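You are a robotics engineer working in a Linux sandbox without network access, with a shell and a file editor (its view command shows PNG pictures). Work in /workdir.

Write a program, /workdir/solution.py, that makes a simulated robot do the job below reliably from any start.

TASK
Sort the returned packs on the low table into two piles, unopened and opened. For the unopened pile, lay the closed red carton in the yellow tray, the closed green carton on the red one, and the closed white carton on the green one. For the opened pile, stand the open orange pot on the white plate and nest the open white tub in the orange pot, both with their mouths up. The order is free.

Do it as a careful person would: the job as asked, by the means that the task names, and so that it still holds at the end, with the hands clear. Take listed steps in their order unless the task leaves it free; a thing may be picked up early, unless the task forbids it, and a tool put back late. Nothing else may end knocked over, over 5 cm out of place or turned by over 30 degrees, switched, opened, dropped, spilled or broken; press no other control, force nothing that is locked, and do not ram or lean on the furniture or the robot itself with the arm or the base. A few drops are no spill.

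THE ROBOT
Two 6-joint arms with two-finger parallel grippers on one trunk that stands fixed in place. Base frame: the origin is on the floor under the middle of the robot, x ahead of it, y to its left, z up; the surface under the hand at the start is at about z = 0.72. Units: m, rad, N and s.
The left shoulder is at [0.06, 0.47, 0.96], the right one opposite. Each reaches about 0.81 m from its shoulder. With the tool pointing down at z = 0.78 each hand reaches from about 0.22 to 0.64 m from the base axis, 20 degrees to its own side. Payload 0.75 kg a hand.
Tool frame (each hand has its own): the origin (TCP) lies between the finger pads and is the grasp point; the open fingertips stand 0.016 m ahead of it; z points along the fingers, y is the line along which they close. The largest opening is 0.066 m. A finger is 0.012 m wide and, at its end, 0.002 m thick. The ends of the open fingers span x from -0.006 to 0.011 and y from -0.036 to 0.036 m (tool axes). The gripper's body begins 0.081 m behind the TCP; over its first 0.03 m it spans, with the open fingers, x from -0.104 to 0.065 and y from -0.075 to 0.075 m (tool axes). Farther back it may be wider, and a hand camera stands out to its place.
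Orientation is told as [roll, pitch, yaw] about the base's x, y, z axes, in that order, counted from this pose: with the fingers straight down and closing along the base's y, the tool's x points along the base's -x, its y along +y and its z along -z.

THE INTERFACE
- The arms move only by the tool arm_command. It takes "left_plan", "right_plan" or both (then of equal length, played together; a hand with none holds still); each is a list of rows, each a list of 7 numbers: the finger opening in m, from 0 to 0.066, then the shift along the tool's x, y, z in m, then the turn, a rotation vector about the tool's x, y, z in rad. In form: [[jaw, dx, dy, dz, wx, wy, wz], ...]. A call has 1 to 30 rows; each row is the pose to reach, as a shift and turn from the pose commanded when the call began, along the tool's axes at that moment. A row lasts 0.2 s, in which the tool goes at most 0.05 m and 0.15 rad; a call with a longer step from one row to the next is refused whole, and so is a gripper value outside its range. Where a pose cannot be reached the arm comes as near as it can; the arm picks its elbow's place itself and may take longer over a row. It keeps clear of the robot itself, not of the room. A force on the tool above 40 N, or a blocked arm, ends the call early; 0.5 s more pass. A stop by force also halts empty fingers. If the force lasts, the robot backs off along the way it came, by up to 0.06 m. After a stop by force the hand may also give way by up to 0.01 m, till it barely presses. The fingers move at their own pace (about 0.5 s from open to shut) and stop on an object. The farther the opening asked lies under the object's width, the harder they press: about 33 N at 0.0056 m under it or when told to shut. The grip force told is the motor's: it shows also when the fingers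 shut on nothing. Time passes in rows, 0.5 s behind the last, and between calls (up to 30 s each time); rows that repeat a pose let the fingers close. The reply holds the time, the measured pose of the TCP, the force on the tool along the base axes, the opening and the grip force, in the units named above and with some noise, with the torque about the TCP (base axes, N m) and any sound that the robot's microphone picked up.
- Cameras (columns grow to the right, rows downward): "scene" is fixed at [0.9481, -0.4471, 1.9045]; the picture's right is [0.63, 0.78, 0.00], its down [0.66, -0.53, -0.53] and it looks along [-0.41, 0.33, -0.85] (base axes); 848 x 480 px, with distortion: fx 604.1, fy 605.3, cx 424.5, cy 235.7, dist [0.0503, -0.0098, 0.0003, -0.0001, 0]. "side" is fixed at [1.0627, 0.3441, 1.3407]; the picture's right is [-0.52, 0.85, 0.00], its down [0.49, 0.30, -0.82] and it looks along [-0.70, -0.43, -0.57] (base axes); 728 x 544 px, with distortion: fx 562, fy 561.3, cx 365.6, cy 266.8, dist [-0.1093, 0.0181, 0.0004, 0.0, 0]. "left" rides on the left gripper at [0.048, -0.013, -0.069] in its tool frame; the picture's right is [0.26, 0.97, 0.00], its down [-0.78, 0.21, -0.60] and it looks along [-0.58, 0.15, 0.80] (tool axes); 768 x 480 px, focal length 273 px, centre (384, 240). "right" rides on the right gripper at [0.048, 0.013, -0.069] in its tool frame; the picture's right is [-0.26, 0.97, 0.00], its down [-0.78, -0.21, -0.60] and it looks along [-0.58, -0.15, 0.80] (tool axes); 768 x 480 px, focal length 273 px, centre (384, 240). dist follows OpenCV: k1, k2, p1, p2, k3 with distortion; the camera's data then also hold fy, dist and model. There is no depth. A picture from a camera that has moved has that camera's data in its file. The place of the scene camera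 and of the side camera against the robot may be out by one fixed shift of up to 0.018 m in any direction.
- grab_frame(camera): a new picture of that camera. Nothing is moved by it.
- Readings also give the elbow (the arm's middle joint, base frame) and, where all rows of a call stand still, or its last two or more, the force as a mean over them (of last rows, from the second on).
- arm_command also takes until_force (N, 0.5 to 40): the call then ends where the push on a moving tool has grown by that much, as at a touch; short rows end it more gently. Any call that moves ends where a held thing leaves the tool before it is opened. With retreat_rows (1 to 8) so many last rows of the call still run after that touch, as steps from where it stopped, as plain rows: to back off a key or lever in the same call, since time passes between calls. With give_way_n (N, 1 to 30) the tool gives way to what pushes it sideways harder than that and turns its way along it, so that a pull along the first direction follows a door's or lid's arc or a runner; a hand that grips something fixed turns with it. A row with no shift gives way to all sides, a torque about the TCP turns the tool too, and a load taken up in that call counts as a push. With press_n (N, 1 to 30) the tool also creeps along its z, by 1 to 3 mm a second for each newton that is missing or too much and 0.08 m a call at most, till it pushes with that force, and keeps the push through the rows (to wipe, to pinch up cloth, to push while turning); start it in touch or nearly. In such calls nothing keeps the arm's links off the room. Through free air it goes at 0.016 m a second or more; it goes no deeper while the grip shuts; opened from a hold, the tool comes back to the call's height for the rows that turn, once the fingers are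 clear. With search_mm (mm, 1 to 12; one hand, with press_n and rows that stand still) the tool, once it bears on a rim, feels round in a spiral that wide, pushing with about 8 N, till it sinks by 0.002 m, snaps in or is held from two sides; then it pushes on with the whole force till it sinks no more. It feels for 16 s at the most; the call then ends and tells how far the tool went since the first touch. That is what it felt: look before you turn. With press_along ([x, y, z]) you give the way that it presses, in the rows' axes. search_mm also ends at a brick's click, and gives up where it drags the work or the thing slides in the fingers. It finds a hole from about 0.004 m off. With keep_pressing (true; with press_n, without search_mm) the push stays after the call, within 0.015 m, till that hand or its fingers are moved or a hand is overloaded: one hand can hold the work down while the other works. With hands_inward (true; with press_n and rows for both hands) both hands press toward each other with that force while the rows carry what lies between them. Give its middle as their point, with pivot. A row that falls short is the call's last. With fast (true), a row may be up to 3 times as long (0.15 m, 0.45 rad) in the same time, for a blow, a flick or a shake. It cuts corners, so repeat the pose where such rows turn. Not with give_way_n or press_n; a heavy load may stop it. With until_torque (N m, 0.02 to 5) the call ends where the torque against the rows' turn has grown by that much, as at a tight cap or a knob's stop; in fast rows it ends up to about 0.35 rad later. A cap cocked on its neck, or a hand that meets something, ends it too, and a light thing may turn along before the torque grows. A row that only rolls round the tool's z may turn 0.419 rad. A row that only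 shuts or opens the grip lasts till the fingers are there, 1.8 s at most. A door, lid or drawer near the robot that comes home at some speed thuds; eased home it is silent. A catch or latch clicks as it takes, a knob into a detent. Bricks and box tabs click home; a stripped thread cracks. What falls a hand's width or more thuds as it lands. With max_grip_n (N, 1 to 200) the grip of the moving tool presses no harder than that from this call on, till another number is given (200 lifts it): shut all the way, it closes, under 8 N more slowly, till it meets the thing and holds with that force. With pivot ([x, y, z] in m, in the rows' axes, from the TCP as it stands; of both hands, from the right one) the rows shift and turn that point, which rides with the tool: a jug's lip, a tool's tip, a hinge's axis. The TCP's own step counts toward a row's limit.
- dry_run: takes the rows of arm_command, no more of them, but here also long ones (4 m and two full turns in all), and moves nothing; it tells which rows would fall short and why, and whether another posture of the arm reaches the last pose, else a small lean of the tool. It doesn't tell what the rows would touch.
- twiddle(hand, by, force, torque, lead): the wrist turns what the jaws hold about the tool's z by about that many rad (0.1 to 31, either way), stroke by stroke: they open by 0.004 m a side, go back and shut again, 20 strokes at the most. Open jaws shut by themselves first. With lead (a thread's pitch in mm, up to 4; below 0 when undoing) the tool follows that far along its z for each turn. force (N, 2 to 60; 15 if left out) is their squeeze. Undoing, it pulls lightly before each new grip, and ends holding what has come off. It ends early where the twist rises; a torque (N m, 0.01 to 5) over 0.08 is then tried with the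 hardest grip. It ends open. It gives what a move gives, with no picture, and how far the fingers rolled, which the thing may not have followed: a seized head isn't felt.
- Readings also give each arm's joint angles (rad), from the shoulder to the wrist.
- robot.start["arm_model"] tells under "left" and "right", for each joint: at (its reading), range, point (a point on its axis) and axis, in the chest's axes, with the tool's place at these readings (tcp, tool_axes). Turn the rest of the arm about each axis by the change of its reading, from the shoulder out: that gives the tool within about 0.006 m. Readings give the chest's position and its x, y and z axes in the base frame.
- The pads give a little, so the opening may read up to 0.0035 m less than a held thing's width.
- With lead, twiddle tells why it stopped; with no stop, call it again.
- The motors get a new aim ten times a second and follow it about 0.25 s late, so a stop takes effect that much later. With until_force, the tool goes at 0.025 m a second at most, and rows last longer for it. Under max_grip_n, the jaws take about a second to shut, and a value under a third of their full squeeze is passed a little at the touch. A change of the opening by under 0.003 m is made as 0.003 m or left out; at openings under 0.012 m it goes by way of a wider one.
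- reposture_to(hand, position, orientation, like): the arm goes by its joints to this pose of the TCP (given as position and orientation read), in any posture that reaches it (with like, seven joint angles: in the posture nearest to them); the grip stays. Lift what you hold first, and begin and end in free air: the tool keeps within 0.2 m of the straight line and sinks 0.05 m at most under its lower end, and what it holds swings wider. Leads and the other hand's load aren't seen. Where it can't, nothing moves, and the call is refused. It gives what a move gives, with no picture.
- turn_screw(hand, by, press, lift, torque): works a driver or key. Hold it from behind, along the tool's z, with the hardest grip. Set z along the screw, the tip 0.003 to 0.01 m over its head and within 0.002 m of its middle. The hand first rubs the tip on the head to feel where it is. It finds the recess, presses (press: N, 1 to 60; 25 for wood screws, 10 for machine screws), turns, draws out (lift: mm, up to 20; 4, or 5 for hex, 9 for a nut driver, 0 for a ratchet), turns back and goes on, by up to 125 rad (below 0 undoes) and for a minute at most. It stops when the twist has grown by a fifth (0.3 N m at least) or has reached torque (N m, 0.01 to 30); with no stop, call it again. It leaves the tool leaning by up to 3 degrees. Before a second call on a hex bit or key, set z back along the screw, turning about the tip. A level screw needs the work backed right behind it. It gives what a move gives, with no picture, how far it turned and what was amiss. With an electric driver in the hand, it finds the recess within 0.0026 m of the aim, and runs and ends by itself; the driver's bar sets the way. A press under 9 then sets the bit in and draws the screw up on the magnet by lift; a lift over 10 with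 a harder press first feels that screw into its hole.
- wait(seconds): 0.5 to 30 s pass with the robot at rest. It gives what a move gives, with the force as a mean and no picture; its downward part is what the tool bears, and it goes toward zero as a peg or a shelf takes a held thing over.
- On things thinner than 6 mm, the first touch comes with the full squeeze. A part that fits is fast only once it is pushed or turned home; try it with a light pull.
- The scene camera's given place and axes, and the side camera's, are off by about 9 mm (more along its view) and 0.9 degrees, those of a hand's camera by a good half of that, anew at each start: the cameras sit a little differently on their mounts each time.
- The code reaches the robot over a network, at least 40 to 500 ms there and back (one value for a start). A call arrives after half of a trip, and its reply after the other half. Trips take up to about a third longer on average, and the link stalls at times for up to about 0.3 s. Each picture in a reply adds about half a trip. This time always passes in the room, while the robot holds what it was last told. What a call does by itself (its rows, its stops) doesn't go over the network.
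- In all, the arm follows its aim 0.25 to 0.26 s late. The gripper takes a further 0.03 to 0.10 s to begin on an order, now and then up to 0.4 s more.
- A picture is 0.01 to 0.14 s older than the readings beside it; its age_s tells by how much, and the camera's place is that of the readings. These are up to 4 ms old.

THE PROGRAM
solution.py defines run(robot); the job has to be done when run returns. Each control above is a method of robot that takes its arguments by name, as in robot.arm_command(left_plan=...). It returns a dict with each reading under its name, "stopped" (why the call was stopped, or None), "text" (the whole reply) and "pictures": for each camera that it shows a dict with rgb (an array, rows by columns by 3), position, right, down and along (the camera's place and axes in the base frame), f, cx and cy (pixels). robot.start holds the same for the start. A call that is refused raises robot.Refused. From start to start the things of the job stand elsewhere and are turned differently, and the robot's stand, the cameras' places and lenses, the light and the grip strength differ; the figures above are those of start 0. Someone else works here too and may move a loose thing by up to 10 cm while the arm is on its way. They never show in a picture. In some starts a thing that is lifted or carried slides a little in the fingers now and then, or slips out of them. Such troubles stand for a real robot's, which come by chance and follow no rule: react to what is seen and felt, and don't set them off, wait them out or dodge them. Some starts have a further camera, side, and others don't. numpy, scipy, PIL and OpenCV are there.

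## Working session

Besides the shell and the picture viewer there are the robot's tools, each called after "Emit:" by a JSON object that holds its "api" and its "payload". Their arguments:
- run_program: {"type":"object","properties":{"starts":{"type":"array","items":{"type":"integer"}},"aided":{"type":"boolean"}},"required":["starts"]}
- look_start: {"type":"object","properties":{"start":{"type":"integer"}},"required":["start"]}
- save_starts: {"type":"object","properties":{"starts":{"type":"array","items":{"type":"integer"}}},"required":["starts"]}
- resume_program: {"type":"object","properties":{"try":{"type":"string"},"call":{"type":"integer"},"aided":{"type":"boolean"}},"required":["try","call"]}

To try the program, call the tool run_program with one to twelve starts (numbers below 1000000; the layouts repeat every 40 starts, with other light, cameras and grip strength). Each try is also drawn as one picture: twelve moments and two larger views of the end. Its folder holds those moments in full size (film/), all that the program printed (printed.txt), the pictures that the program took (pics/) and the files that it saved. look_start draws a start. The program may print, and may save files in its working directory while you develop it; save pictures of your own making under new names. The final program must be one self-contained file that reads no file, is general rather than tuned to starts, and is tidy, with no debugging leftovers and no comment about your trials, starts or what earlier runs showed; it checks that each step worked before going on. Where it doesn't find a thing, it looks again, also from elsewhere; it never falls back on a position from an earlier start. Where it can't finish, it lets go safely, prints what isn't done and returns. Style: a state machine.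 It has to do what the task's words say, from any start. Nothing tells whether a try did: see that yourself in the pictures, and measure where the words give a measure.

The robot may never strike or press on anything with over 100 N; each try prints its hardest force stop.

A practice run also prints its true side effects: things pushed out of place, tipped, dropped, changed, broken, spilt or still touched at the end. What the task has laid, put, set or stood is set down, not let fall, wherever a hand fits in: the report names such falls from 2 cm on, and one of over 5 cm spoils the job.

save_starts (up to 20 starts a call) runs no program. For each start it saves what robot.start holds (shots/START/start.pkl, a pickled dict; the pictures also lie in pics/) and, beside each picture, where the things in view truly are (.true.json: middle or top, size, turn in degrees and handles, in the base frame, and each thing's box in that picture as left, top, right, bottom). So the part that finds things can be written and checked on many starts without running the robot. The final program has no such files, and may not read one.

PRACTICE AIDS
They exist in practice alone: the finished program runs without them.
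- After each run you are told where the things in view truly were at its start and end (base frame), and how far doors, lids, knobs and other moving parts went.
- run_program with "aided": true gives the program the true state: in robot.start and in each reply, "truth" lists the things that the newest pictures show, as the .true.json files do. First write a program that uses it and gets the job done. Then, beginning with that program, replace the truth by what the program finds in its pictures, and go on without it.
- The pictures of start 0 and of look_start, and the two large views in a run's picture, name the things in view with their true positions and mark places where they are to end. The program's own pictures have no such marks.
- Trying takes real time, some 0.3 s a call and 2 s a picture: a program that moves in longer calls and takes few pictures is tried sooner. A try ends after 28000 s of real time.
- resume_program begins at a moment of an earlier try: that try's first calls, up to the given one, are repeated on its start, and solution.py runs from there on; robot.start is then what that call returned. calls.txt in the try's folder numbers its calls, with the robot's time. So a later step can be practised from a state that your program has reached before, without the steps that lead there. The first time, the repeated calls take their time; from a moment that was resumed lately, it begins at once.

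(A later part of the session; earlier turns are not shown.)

Emit:
{"api": "run_program", "payload": {"starts": [11,26,27,28,32,33,34,35,36,37,38,39], "aided": true}}

```text
start 11: the program ran to its end; ended at 619 s after 394 calls; force stops 0; side effects: none; picture: runs/010_start11/film.png
truly, at the start (base frame, m): staples box middle [0.404, 0.238, 0.735], turned 156.0 degrees; tees tray top [0.647, 0.094, 0.723], turned -83.0 degrees; panel pins box middle [0.345, 0.042, 0.74], turned 79.0 degrees; bandage box middle [0.535, 0.242, 0.75], turned 149.0 degrees; screw pot middle [0.465, -0.068, 0.75], turned -93.0 degrees; side plate top [0.647, -0.126, 0.726], turned 173.0 degrees; screw tub middle [0.319, -0.093, 0.755], turned -81.0 degrees; screw pot top [0.465, -0.068, 0.724], turned -93.0 degrees; screw gun direction switch middle [0.357, 0.38, 0.894], slid to 0.0 (shut 0.0, open 0.012); screw gun middle [0.349, 0.4, 0.877], turned 95.0 degrees; screw gun trigger middle [0.349, 0.4, 0.883], slid to -0.0 (shut 0.0, open 0.006); battery pack middle [0.35, 0.39, 0.749], turned 95.0 degrees; screw gun chuck middle [0.337, 0.537, 0.93], turned to 0.0 degrees (shut 0.0, open 360.0); tees tray middle [0.647, 0.094, 0.742], turned -83.0 degrees
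truly, at the end (base frame, m): staples box middle [0.621, 0.091, 0.739], turned -11.0 degrees; tees tray top [0.647, 0.094, 0.723], turned -83.0 degrees; panel pins box middle [0.62, 0.092, 0.774], turned 152.0 degrees; bandage box middle [0.619, 0.096, 0.824], turned -11.0 degrees; screw pot middle [0.646, -0.128, 0.756], turned -160.0 degrees; side plate top [0.647, -0.126, 0.726], turned 173.0 degrees; screw tub middle [0.645, -0.127, 0.765], turned -172.0 degrees; screw pot top [0.646, -0.128, 0.73], turned -160.0 degrees; screw gun direction switch middle [0.357, 0.38, 0.894], slid to 0.0 (shut 0.0, open 0.012); screw gun middle [0.349, 0.4, 0.877], turned 95.0 degrees; screw gun trigger middle [0.349, 0.4, 0.883], slid to -0.0 (shut 0.0, open 0.006); screw gun chuck middle [0.337, 0.537, 0.93], turned to 0.0 degrees (shut 0.0, open 360.0); battery pack middle [0.35, 0.39, 0.749], turned 95.0 degrees
truly, parts that move: screw gun direction switch slides from 0 (shut) to 12 (open) mm: 0 at the start, 0 to 0 on the way, 0 at the end; screw gun trigger slides from 0 (shut) to 6 (open) mm: -0 at the start, -0 to -0 on the way, -0 at the end; screw gun chuck turns from 0 (shut) to 360 (open) degrees: 0 at the start, 0 to 0 on the way, 0 at the end
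APPROACH: the orange pot isn't where it was
Both piles stand.

start 26: the program ran to its end; ended at 422 s after 294 calls; force stops 0; side effects: none; picture: runs/010_start26/film.png
truly, at the start (base frame, m): staples box middle [0.318, 0.269, 0.735], turned 159.0 degrees; tees tray top [0.603, 0.13, 0.723], turned -180.0 degrees; panel pins box middle [0.353, 0.152, 0.74], turned 49.0 degrees; bandage box middle [0.478, 0.233, 0.75], turned -114.0 degrees; screw pot middle [0.382, -0.037, 0.75], turned 13.0 degrees; side plate top [0.621, -0.123, 0.726], turned 174.0 degrees; screw tub middle [0.322, -0.157, 0.755], turned 91.0 degrees; screw pot top [0.382, -0.037, 0.724], turned 13.0 degrees; screw gun middle [0.349, 0.4, 0.877], turned 95.0 degrees; screw gun direction switch middle [0.357, 0.381, 0.894], slid to 0.0 (shut 0.0, open 0.012); screw gun chuck middle [0.337, 0.537, 0.93], turned to 0.0 degrees (shut 0.0, open 360.0); battery pack middle [0.35, 0.39, 0.749], turned 95.0 degrees; tees tray middle [0.603, 0.13, 0.742], turned -180.0 degrees
truly, at the end (base frame, m): staples box middle [0.614, 0.121, 0.739], turned 0.0 degrees; tees tray top [0.603, 0.13, 0.723], turned 180.0 degrees; panel pins box middle [0.617, 0.115, 0.774], turned -1.0 degrees; bandage box middle [0.617, 0.114, 0.824], turned 176.0 degrees; screw pot middle [0.617, -0.131, 0.756], turned -66.0 degrees; screw tub middle [0.617, -0.13, 0.765], turned -10.0 degrees; screw gun direction switch middle [0.357, 0.381, 0.894], slid to 0.0 (shut 0.0, open 0.012); screw gun middle [0.349, 0.4, 0.877], turned 95.0 degrees; battery pack middle [0.35, 0.39, 0.749], turned 95.0 degrees
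truly, parts that move: screw gun direction switch slides from 0 (shut) to 12 (open) mm: 0 at the start, 0 to 0 on the way, 0 at the end; screw gun chuck turns from 0 (shut) to 360 (open) degrees: 0 at the start, 0 to 0 on the way, 0 at the end
Both piles stand.

start 27: the program ran to its end; ended at 473 s after 340 calls; force stops 0; side effects: none; picture: runs/010_start27/film.png
truly, at the start (base frame, m): staples box middle [0.278, 0.019, 0.735], turned 121.0 degrees; tees tray top [0.609, 0.057, 0.723], turned 81.0 degrees; panel pins box middle [0.402, -0.043, 0.74], turned 95.0 degrees; bandage box middle [0.432, 0.118, 0.75], turned -112.0 degrees; screw pot middle [0.36, -0.172, 0.75], turned -8.0 degrees; side plate top [0.623, -0.247, 0.726], turned -121.0 degrees; screw tub middle [0.408, -0.301, 0.755], turned 127.0 degrees; screw pot top [0.36, -0.172, 0.724], turned -8.0 degrees; screw gun middle [0.299, 0.3, 0.877], turned 95.0 degrees; screw gun direction switch middle [0.307, 0.281, 0.894], slid to 0.0 (shut 0.0, open 0.012); screw gun trigger middle [0.299, 0.3, 0.883], slid to -0.0 (shut 0.0, open 0.006); battery pack middle [0.3, 0.29, 0.749], turned 95.0 degrees; screw gun chuck middle [0.287, 0.437, 0.93], turned to 0.0 degrees (shut 0.0, open 360.0)
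truly, at the end (base frame, m): staples box middle [0.599, 0.053, 0.739], turned 143.0 degrees; tees tray top [0.609, 0.057, 0.723], turned 81.0 degrees; panel pins box middle [0.601, 0.052, 0.774], turned 142.0 degrees; bandage box middle [0.603, 0.055, 0.824], turned -38.0 degrees; screw pot middle [0.623, -0.242, 0.756], turned 22.0 degrees; side plate top [0.623, -0.247, 0.726], turned -121.0 degrees; screw tub middle [0.624, -0.243, 0.765], turned 168.0 degrees; screw pot top [0.623, -0.242, 0.73], turned 22.0 degrees; screw gun chuck middle [0.287, 0.437, 0.93], turned to 0.0 degrees (shut 0.0, open 360.0); screw gun direction switch middle [0.307, 0.281, 0.894], slid to 0.0 (shut 0.0, open 0.012); screw gun trigger middle [0.299, 0.3, 0.883], slid to -0.0 (shut 0.0, open 0.006); screw gun middle [0.299, 0.3, 0.877], turned 95.0 degrees; battery pack middle [0.3, 0.29, 0.749], turned 95.0 degrees
truly, parts that move: screw gun direction switch slides from 0 (shut) to 12 (open) mm: 0 at the start, 0 to 0 on the way, 0 at the end; screw gun trigger slides from 0 (shut) to 6 (open) mm: -0 at the start, -0 to -0 on the way, -0 at the end; screw gun chuck turns from 0 (shut) to 360 (open) degrees: 0 at the start, 0 to 0 on the way, 0 at the end
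APPROACH: the red carton isn't where it was
Both piles stand.

start 28: the program ran to its end; ended at 516 s after 310 calls; force stops 1, the hardest at 40 N; side effects: none; picture: runs/010_start28/film.png
truly, at the start (base frame, m): staples box middle [0.342, 0.196, 0.735], turned -118.0 degrees; tees tray top [0.629, 0.057, 0.723], turned 171.0 degrees; panel pins box middle [0.321, 0.027, 0.74], turned 60.0 degrees; bandage box middle [0.479, 0.097, 0.75], turned 171.0 degrees; screw pot middle [0.331, -0.094, 0.75], turned 13.0 degrees; side plate top [0.652, -0.222, 0.726], turned 96.0 degrees; screw tub middle [0.459, -0.234, 0.755], turned -117.0 degrees; screw pot top [0.331, -0.094, 0.724], turned 13.0 degrees; screw gun middle [0.349, 0.35, 0.877], turned 95.0 degrees; screw gun direction switch middle [0.357, 0.33, 0.894], slid to 0.0 (shut 0.0, open 0.012); screw gun trigger middle [0.349, 0.35, 0.883], slid to -0.0 (shut 0.0, open 0.006); battery pack middle [0.35, 0.34, 0.749], turned 95.0 degrees; screw gun chuck middle [0.337, 0.487, 0.93], turned to 0.0 degrees (shut 0.0, open 360.0); tees tray middle [0.629, 0.057, 0.742], turned 171.0 degrees
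truly, at the end (base frame, m): staples box middle [0.625, 0.08, 0.739], turned 171.0 degrees; tees tray top [0.629, 0.057, 0.723], turned 171.0 degrees; panel pins box middle [0.623, 0.081, 0.774], turned 140.0 degrees; bandage box middle [0.623, 0.08, 0.824], turned 141.0 degrees; screw pot middle [0.655, -0.211, 0.756], turned 41.0 degrees; side plate top [0.652, -0.222, 0.726], turned 96.0 degrees; screw tub middle [0.655, -0.211, 0.765], turned -75.0 degrees; screw pot top [0.655, -0.211, 0.73], turned 41.0 degrees; screw gun chuck middle [0.337, 0.487, 0.93], turned to 0.0 degrees (shut 0.0, open 360.0); screw gun direction switch middle [0.357, 0.33, 0.894], slid to 0.0 (shut 0.0, open 0.012); screw gun middle [0.349, 0.35, 0.877], turned 95.0 degrees; screw gun trigger middle [0.349, 0.35, 0.883], slid to -0.0 (shut 0.0, open 0.006); battery pack middle [0.35, 0.34, 0.749], turned 95.0 degrees
truly, parts that move: screw gun direction switch slides from 0 (shut) to 12 (open) mm: 0 at the start, 0 to 0 on the way, 0 at the end; screw gun trigger slides from 0 (shut) to 6 (open) mm: -0 at the start, -0 to -0 on the way, -0 at the end; screw gun chuck turns from 0 (shut) to 360 (open) degrees: 0 at the start, 0 to 0 on the way, 0 at the end
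SET_DOWN: the left arm stopped: stopped in row 2 (left hand): the force on the tool passed its limit at 40 N (the readings are from after the stop); the commanded pose is now the measured one
Both piles stand.

start 32: the program ran to its end; ended at 504 s after 341 calls; force stops 0; side effects: none; picture: runs/010_start32/film.png
truly, at the start (base frame, m): staples box middle [0.436, 0.165, 0.735], turned 6.0 degrees; tees tray top [0.645, 0.105, 0.723], turned -161.0 degrees; panel pins box middle [0.328, 0.097, 0.74], turned 54.0 degrees; bandage box middle [0.453, 0.041, 0.75], turned 91.0 degrees; screw pot middle [0.388, -0.145, 0.75], turned 122.0 degrees; side plate top [0.673, -0.22, 0.726], turned 55.0 degrees; screw tub middle [0.361, -0.289, 0.755], turned 88.0 degrees; screw pot top [0.388, -0.145, 0.724], turned 122.0 degrees; screw gun middle [0.349, 0.3, 0.877], turned 95.0 degrees; screw gun direction switch middle [0.357, 0.28, 0.894], slid to 0.0 (shut 0.0, open 0.012); screw gun trigger middle [0.349, 0.3, 0.883], slid to -0.0 (shut 0.0, open 0.006); screw gun chuck middle [0.337, 0.437, 0.93], turned to 0.0 degrees (shut 0.0, open 360.0); battery pack middle [0.35, 0.29, 0.749], turned 95.0 degrees; side plate middle [0.673, -0.22, 0.73], turned 55.0 degrees
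truly, at the end (base frame, m): staples box middle [0.66, 0.126, 0.739], turned 123.0 degrees; tees tray top [0.646, 0.104, 0.723], turned -161.0 degrees; panel pins box middle [0.658, 0.125, 0.774], turned -43.0 degrees; bandage box middle [0.659, 0.125, 0.824], turned -42.0 degrees; screw pot middle [0.674, -0.224, 0.756], turned 164.0 degrees; side plate top [0.673, -0.22, 0.726], turned 55.0 degrees; screw tub middle [0.674, -0.224, 0.765], turned -157.0 degrees; screw pot top [0.674, -0.224, 0.73], turned 164.0 degrees; screw gun chuck middle [0.337, 0.437, 0.93], turned to 0.0 degrees (shut 0.0, open 360.0); screw gun direction switch middle [0.357, 0.28, 0.894], slid to 0.0 (shut 0.0, open 0.012); screw gun trigger middle [0.349, 0.3, 0.883], slid to -0.0 (shut 0.0, open 0.006); screw gun middle [0.349, 0.3, 0.877], turned 95.0 degrees; battery pack middle [0.35, 0.29, 0.749], turned 95.0 degrees
truly, parts that move: screw gun direction switch slides from 0 (shut) to 12 (open) mm: 0 at the start, 0 to 0 on the way, 0 at the end; screw gun trigger slides from 0 (shut) to 6 (open) mm: -0 at the start, -0 to -0 on the way, -0 at the end; screw gun chuck turns from 0 (shut) to 360 (open) degrees: 0 at the start, 0 to 0 on the way, 0 at the end
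Both piles stand.

start 33: the program ran to its end; ended at 428 s after 290 calls; force stops 0; side effects: none; picture: runs/010_start33/film.png
truly, at the start (base frame, m): staples box middle [0.31, 0.215, 0.735], turned 41.0 degrees; tees tray top [0.6, 0.11, 0.723], turned -90.0 degrees; panel pins box middle [0.34, 0.094, 0.74], turned 23.0 degrees; bandage box middle [0.534, 0.265, 0.75], turned 153.0 degrees; screw pot middle [0.413, -0.074, 0.75], turned 97.0 degrees; side plate top [0.631, -0.104, 0.726], turned -168.0 degrees; screw tub middle [0.377, -0.206, 0.755], turned -59.0 degrees; screw pot top [0.413, -0.074, 0.724], turned 97.0 degrees; screw gun middle [0.299, 0.4, 0.877], turned 95.0 degrees; screw gun direction switch middle [0.307, 0.381, 0.894], slid to 0.0 (shut 0.0, open 0.012); screw gun trigger middle [0.299, 0.4, 0.883], slid to -0.0 (shut 0.0, open 0.006); battery pack middle [0.3, 0.39, 0.749], turned 95.0 degrees; tees tray middle [0.6, 0.11, 0.742], turned -90.0 degrees; screw gun chuck middle [0.287, 0.537, 0.93], turned to 0.0 degrees (shut 0.0, open 360.0)
truly, at the end (base frame, m): staples box middle [0.582, 0.101, 0.739], turned -7.0 degrees; tees tray top [0.6, 0.11, 0.723], turned -90.0 degrees; panel pins box middle [0.583, 0.101, 0.774], turned -21.0 degrees; bandage box middle [0.581, 0.1, 0.824], turned 159.0 degrees; screw pot middle [0.624, -0.09, 0.756], turned 15.0 degrees; side plate top [0.631, -0.104, 0.726], turned -168.0 degrees; screw tub middle [0.625, -0.091, 0.765], turned -167.0 degrees; screw pot top [0.624, -0.09, 0.73], turned 15.0 degrees; screw gun direction switch middle [0.307, 0.381, 0.894], slid to 0.0 (shut 0.0, open 0.012); screw gun middle [0.299, 0.4, 0.877], turned 95.0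 degrees; screw gun trigger middle [0.299, 0.4, 0.883], slid to -0.0 (shut 0.0, open 0.006); screw gun chuck middle [0.287, 0.537, 0.93], turned to 0.0 degrees (shut 0.0, open 360.0); battery pack middle [0.3, 0.39, 0.749], turned 95.0 degrees
truly, parts that move: screw gun direction switch slides from 0 (shut) to 12 (open) mm: 0 at the start, 0 to 0 on the way, 0 at the end; screw gun trigger slides from 0 (shut) to 6 (open) mm: -0 at the start, -0 to -0 on the way, -0 at the end; screw gun chuck turns from 0 (shut) to 360 (open) degrees: 0 at the start, 0 to 0 on the way, 0 at the end
Both piles stand.

start 34: the program ran to its end; ended at 557 s after 369 calls; force stops 1, the hardest at 40 N; side effects: none; picture: runs/010_start34/film.png
truly, at the start (base frame, m): staples box middle [0.396, 0.214, 0.735], turned 176.0 degrees; tees tray top [0.671, 0.116, 0.723], turned -13.0 degrees; panel pins box middle [0.319, 0.02, 0.74], turned -166.0 degrees; bandage box middle [0.478, 0.036, 0.75], turned -11.0 degrees; screw pot middle [0.44, -0.06, 0.75], turned -90.0 degrees; side plate top [0.632, -0.117, 0.726], turned -3.0 degrees; screw tub middle [0.404, -0.183, 0.755], turned -34.0 degrees; screw pot top [0.44, -0.06, 0.724], turned -90.0 degrees; screw gun middle [0.349, 0.4, 0.877], turned 95.0 degrees; screw gun direction switch middle [0.357, 0.38, 0.894], slid to 0.0 (shut 0.0, open 0.012); screw gun trigger middle [0.349, 0.4, 0.883], slid to -0.0 (shut 0.0, open 0.006); battery pack middle [0.35, 0.39, 0.749], turned 95.0 degrees; side plate middle [0.632, -0.117, 0.73], turned -3.0 degrees; screw gun chuck middle [0.337, 0.537, 0.93], turned to 0.0 degrees (shut 0.0, open 360.0); tees tray middle [0.671, 0.116, 0.742], turned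 -13.0 degrees
truly, at the end (base frame, m): staples box middle [0.677, 0.131, 0.739], turned 164.0 degrees; tees tray top [0.671, 0.115, 0.723], turned -13.0 degrees; panel pins box middle [0.674, 0.132, 0.774], turned 148.0 degrees; bandage box middle [0.675, 0.13, 0.824], turned -32.0 degrees; screw pot middle [0.635, -0.12, 0.756], turned -62.0 degrees; screw tub middle [0.636, -0.118, 0.765], turned -91.0 degrees; screw gun direction switch middle [0.357, 0.38, 0.894], slid to 0.0 (shut 0.0, open 0.012); screw gun middle [0.349, 0.4, 0.877], turned 95.0 degrees; screw gun trigger middle [0.349, 0.4, 0.883], slid to -0.0 (shut 0.0, open 0.006); screw gun chuck middle [0.337, 0.537, 0.93], turned to 0.0 degrees (shut 0.0, open 360.0); battery pack middle [0.35, 0.39, 0.749], turned 95.0 degrees
truly, parts that move: screw gun direction switch slides from 0 (shut) to 12 (open) mm: 0 at the start, 0 to 0 on the way, 0 at the end; screw gun trigger slides from 0 (shut) to 6 (open) mm: -0 at the start, -0 to -0 on the way, -0 at the end; screw gun chuck turns from 0 (shut) to 360 (open) degrees: 0 at the start, 0 to 0 on the way, 0 at the end
RELEASE: the right arm stopped: stopped in row 2 (right hand): the force on the tool passed its limit at 40 N (the readings are from after the stop); the commanded pose is now the measured one
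CARRY: the left arm stopped: stopped in row 5 (left hand): the held thing left the tool; the commanded pose is now the measured one
Both piles stand.

start 35: the program ran to its end; ended at 471 s after 280 calls; force stops 0; side effects: none; picture: runs/010_start35/film.png
truly, at the start (base frame, m): staples box middle [0.398, 0.147, 0.735], turned 38.0 degrees; tees tray top [0.636, 0.125, 0.723], turned -3.0 degrees; panel pins box middle [0.295, 0.073, 0.74], turned 77.0 degrees; bandage box middle [0.464, 0.031, 0.75], turned -160.0 degrees; screw pot middle [0.402, -0.096, 0.75], turned -104.0 degrees; side plate top [0.626, -0.161, 0.726], turned 63.0 degrees; screw tub middle [0.315, -0.238, 0.755], turned 16.0 degrees; screw pot top [0.402, -0.096, 0.724], turned -104.0 degrees; screw gun middle [0.349, 0.35, 0.877], turned 95.0 degrees; screw gun direction switch middle [0.357, 0.33, 0.894], slid to 0.0 (shut 0.0, open 0.012); screw gun trigger middle [0.349, 0.35, 0.883], slid to -0.0 (shut 0.0, open 0.006); side plate middle [0.626, -0.161, 0.73], turned 63.0 degrees; battery pack middle [0.35, 0.34, 0.749], turned 95.0 degrees; screw gun chuck middle [0.337, 0.487, 0.93], turned to 0.0 degrees (shut 0.0, open 360.0)
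truly, at the end (base frame, m): staples box middle [0.633, 0.159, 0.739], turned 4.0 degrees; tees tray top [0.636, 0.125, 0.723], turned -3.0 degrees; panel pins box middle [0.635, 0.158, 0.774], turned 154.0 degrees; bandage box middle [0.635, 0.158, 0.824], turned 156.0 degrees; screw pot middle [0.631, -0.167, 0.756], turned -52.0 degrees; side plate top [0.626, -0.161, 0.726], turned 63.0 degrees; screw tub middle [0.632, -0.167, 0.765], turned 135.0 degrees; screw gun chuck middle [0.337, 0.487, 0.93], turned to 0.0 degrees (shut 0.0, open 360.0); screw gun direction switch middle [0.357, 0.33, 0.894], slid to 0.0 (shut 0.0, open 0.012); screw gun middle [0.349, 0.35, 0.877], turned 95.0 degrees; screw gun trigger middle [0.349, 0.35, 0.883], slid to -0.0 (shut 0.0, open 0.006); battery pack middle [0.35, 0.34, 0.749], turned 95.0 degrees
truly, parts that move: screw gun direction switch slides from 0 (shut) to 12 (open) mm: 0 at the start, 0 to 0 on the way, 0 at the end; screw gun trigger slides from 0 (shut) to 6 (open) mm: -0 at the start, -0 to -0 on the way, -0 at the end; screw gun chuck turns from 0 (shut) to 360 (open) degrees: 0 at the start, 0 to 0 on the way, 0 at the end
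Both piles stand.

start 36: the program ran to its end; ended at 460 s after 285 calls; force stops 0; side effects: none; picture: runs/010_start36/film.png
truly, at the start (base frame, m): staples box middle [0.338, 0.138, 0.735], turned -92.0 degrees; tees tray top [0.617, 0.193, 0.723], turned 96.0 degrees; panel pins box middle [0.408, 0.073, 0.74], turned -101.0 degrees; bandage box middle [0.433, 0.194, 0.75], turned -91.0 degrees; screw pot middle [0.415, -0.054, 0.75], turned -100.0 degrees; side plate top [0.639, -0.145, 0.726], turned -131.0 degrees; screw tub middle [0.337, -0.203, 0.755], turned -141.0 degrees; screw pot top [0.415, -0.054, 0.724], turned -100.0 degrees; screw gun middle [0.349, 0.4, 0.877], turned 95.0 degrees; screw gun direction switch middle [0.357, 0.38, 0.894], slid to 0.0 (shut 0.0, open 0.012); screw gun trigger middle [0.349, 0.4, 0.883], slid to -0.0 (shut 0.0, open 0.006); screw gun chuck middle [0.337, 0.537, 0.93], turned to 0.0 degrees (shut 0.0, open 360.0); battery pack middle [0.35, 0.39, 0.749], turned 95.0 degrees
truly, at the end (base frame, m): staples box middle [0.596, 0.195, 0.739], turned -79.0 degrees; tees tray top [0.619, 0.191, 0.723], turned 96.0 degrees; panel pins box middle [0.597, 0.197, 0.774], turned -63.0 degrees; bandage box middle [0.599, 0.195, 0.824], turned 118.0 degrees; screw pot middle [0.641, -0.151, 0.756], turned -161.0 degrees; side plate top [0.639, -0.145, 0.726], turned -131.0 degrees; screw tub middle [0.641, -0.15, 0.765], turned 113.0 degrees; screw gun direction switch middle [0.357, 0.38, 0.894], slid to 0.0 (shut 0.0, open 0.012); screw gun middle [0.349, 0.4, 0.877], turned 95.0 degrees; screw gun trigger middle [0.349, 0.4, 0.883], slid to -0.0 (shut 0.0, open 0.006); screw gun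 chuck middle [0.337, 0.537, 0.93], turned to 0.0 degrees (shut 0.0, open 360.0); battery pack middle [0.35, 0.39, 0.749], turned 95.0 degrees
truly, parts that move: screw gun direction switch slides from 0 (shut) to 12 (open) mm: 0 at the start, 0 to 0 on the way, 0 at the end; screw gun trigger slides from 0 (shut) to 6 (open) mm: -0 at the start, -0 to -0 on the way, -0 at the end; screw gun chuck turns from 0 (shut) to 360 (open) degrees: 0 at the start, 0 to 0 on the way, 0 at the end
Both piles stand.

start 37: the program ran to its end; ended at 504 s after 376 calls; force stops 2, the hardest at 40 N; side effects: none; picture: runs/010_start37/film.png
truly, at the start (base frame, m): staples box middle [0.386, 0.213, 0.735], turned -177.0 degrees; tees tray top [0.667, 0.192, 0.723], turned -178.0 degrees; panel pins box middle [0.478, 0.123, 0.74], turned -43.0 degrees; bandage box middle [0.538, 0.27, 0.75], turned 96.0 degrees; screw pot middle [0.408, -0.051, 0.75], turned 13.0 degrees; side plate top [0.642, -0.147, 0.726], turned 5.0 degrees; screw tub middle [0.333, -0.187, 0.755], turned 172.0 degrees; screw pot top [0.408, -0.051, 0.724], turned 13.0 degrees; screw gun direction switch middle [0.357, 0.381, 0.894], slid to 0.0 (shut 0.0, open 0.012); screw gun middle [0.349, 0.4, 0.877], turned 95.0 degrees; screw gun trigger middle [0.349, 0.4, 0.883], slid to -0.0 (shut 0.0, open 0.006); screw gun chuck middle [0.337, 0.537, 0.93], turned to 0.0 degrees (shut 0.0, open 360.0); battery pack middle [0.35, 0.39, 0.749], turned 95.0 degrees; tees tray middle [0.667, 0.192, 0.742], turned -178.0 degrees; side plate middle [0.642, -0.147, 0.73], turned 5.0 degrees
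truly, at the end (base frame, m): staples box middle [0.671, 0.192, 0.739], turned 167.0 degrees; tees tray top [0.667, 0.192, 0.723], turned -178.0 degrees; panel pins box middle [0.67, 0.191, 0.774], turned -13.0 degrees; bandage box middle [0.671, 0.189, 0.824], turned 167.0 degrees; screw pot middle [0.629, -0.138, 0.756], turned 48.0 degrees; side plate top [0.642, -0.147, 0.726], turned 5.0 degrees; screw tub middle [0.629, -0.14, 0.765], turned -128.0 degrees; screw pot top [0.629, -0.138, 0.73], turned 48.0 degrees; screw gun direction switch middle [0.357, 0.381, 0.894], slid to 0.0 (shut 0.0, open 0.012); screw gun middle [0.349, 0.4, 0.877], turned 95.0 degrees; screw gun trigger middle [0.349, 0.4, 0.883], slid to -0.0 (shut 0.0, open 0.006); screw gun chuck middle [0.337, 0.537, 0.93], turned to 0.0 degrees (shut 0.0, open 360.0); battery pack middle [0.35, 0.39, 0.749], turned 95.0 degrees
truly, parts that move: screw gun direction switch slides from 0 (shut) to 12 (open) mm: 0 at the start, 0 to 0 on the way, 0 at the end; screw gun trigger slides from 0 (shut) to 6 (open) mm: -0 at the start, -0 to -0 on the way, -0 at the end; screw gun chuck turns from 0 (shut) to 360 (open) degrees: 0 at the start, 0 to 0 on the way, 0 at the end
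SET_DOWN: the left arm stopped: stopped in row 3 (left hand): the force on the tool passed its limit at 40 N (the readings are from after the stop); the commanded pose is now the measured one
CARRY: the left arm stopped: stopped in row 3 (left hand): the force on the tool passed its limit at 40 N (the readings are from after the stop); the commanded pose is now the measured one
APPROACH: the green carton isn't where it was
Both piles stand.

start 38: the program ran to its end; ended at 461 s after 326 calls; force stops 0; side effects: none; picture: runs/010_start38/film.png
truly, at the start (base frame, m): staples box middle [0.569, -0.353, 0.735], turned -142.0 degrees; tees tray top [0.316, -0.283, 0.723], turned 165.0 degrees; panel pins box middle [0.692, -0.214, 0.74], turned -147.0 degrees; bandage box middle [0.605, -0.245, 0.75], turned 95.0 degrees; screw pot middle [0.534, -0.123, 0.75], turned 169.0 degrees; side plate top [0.308, -0.031, 0.726], turned 175.0 degrees; screw tub middle [0.616, 0.096, 0.755], turned 155.0 degrees; screw pot top [0.534, -0.123, 0.724], turned 169.0 degrees; screw gun direction switch middle [0.643, -0.481, 0.894], slid to 0.0 (shut 0.0, open 0.012); screw gun middle [0.651, -0.5, 0.877], turned -85.0 degrees; screw gun trigger middle [0.651, -0.5, 0.883], slid to -0.0 (shut 0.0, open 0.006); side plate middle [0.308, -0.031, 0.73], turned 175.0 degrees; tees tray middle [0.316, -0.283, 0.742], turned 165.0 degrees; screw gun chuck middle [0.663, -0.637, 0.93], turned to 0.0 degrees (shut 0.0, open 360.0); battery pack middle [0.65, -0.49, 0.749], turned -85.0 degrees
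truly, at the end (base frame, m): staples box middle [0.318, -0.283, 0.739], turned -16.0 degrees; tees tray top [0.316, -0.283, 0.723], turned 165.0 degrees; panel pins box middle [0.317, -0.284, 0.774], turned -15.0 degrees; bandage box middle [0.318, -0.282, 0.824], turned -16.0 degrees; screw pot middle [0.306, -0.025, 0.756], turned -140.0 degrees; screw tub middle [0.307, -0.025, 0.765], turned 96.0 degrees; screw gun direction switch middle [0.643, -0.481, 0.894], slid to 0.0 (shut 0.0, open 0.012); screw gun middle [0.651, -0.5, 0.877], turned -85.0 degrees; tees tray middle [0.316, -0.283, 0.742], turned 165.0 degrees; screw gun trigger middle [0.651, -0.5, 0.883], slid to -0.0 (shut 0.0, open 0.006)
truly, parts that move: screw gun direction switch slides from 0 (shut) to 12 (open) mm: 0 at the start, 0 to 0 on the way, 0 at the end; screw gun trigger slides from 0 (shut) to 6 (open) mm: -0 at the start, -0 to -0 on the way, -0 at the end; screw gun chuck turns from 0 (shut) to 360 (open) degrees: 0 at the start, 0 to 0 on the way, 0 at the end
Both piles stand.

start 39: the program ran to its end; ended at 568 s after 299 calls; force stops 0; side effects: none; picture: runs/010_start39/film.png
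truly, at the start (base frame, m): staples box middle [0.398, 0.182, 0.735], turned -106.0 degrees; tees tray top [0.668, 0.14, 0.723], turned -134.0 degrees; panel pins box middle [0.347, 0.072, 0.74], turned -21.0 degrees; bandage box middle [0.485, 0.204, 0.75], turned 104.0 degrees; screw pot middle [0.366, -0.048, 0.75], turned 76.0 degrees; side plate top [0.639, -0.139, 0.726], turned 138.0 degrees; screw tub middle [0.335, -0.213, 0.755], turned 3.0 degrees; screw pot top [0.366, -0.048, 0.724], turned 76.0 degrees; screw gun middle [0.349, 0.4, 0.877], turned 95.0 degrees; screw gun direction switch middle [0.357, 0.381, 0.894], slid to 0.0 (shut 0.0, open 0.012); screw gun trigger middle [0.349, 0.4, 0.883], slid to -0.0 (shut 0.0, open 0.006); screw gun chuck middle [0.337, 0.537, 0.93], turned to 0.0 degrees (shut 0.0, open 360.0); battery pack middle [0.35, 0.39, 0.749], turned 95.0 degrees; side plate middle [0.639, -0.139, 0.73], turned 138.0 degrees
truly, at the end (base frame, m): staples box middle [0.647, 0.161, 0.739], turned 135.0 degrees; tees tray top [0.668, 0.14, 0.723], turned -134.0 degrees; panel pins box middle [0.647, 0.162, 0.774], turned -30.0 degrees; bandage box middle [0.645, 0.162, 0.824], turned 165.0 degrees; screw pot middle [0.635, -0.138, 0.756], turned 106.0 degrees; screw tub middle [0.636, -0.139, 0.765], turned -132.0 degrees; screw gun direction switch middle [0.357, 0.381, 0.894], slid to 0.0 (shut 0.0, open 0.012); screw gun middle [0.349, 0.4, 0.877], turned 95.0 degrees; screw gun trigger middle [0.349, 0.4, 0.883], slid to -0.0 (shut 0.0, open 0.006); screw gun chuck middle [0.337, 0.537, 0.93], turned to 0.0 degrees (shut 0.0, open 360.0); battery pack middle [0.35, 0.39, 0.749], turned 95.0 degrees
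truly, parts that move: screw gun direction switch slides from 0 (shut) to 12 (open) mm: 0 at the start, 0 to 0 on the way, 0 at the end; screw gun trigger slides from 0 (shut) to 6 (open) mm: -0 at the start, -0 to -0 on the way, -0 at the end; screw gun chuck turns from 0 (shut) to 360 (open) degrees: 0 at the start, 0 to 0 on the way, 0 at the end
Both piles stand.
```

```bash
cd /workdir; ls; ls runs | tail -20; wc -l dev/parts/*
```

```text
dev
pics
runs
shots
solution.py
start0
009_start16
009_start18
009_start19
009_start20
009_start21
009_start23
009_start24
009_start25
010_start11
010_start26
010_start27
010_start28
010_start32
010_start33
010_start34
010_start35
010_start36
010_start37
010_start38
010_start39
   104 dev/parts/0_head.py
   186 dev/parts/1_shapes.py
   316 dev/parts/2_view.py
   144 dev/parts/3_search.py
    79 dev/parts/4_kin.py
   190 dev/parts/5_arm.py
   317 dev/parts/6_map.py
   392 dev/parts/7_plan.py
   325 dev/parts/8_job.py
    72 dev/parts/9_debug.py
  2125 total
```

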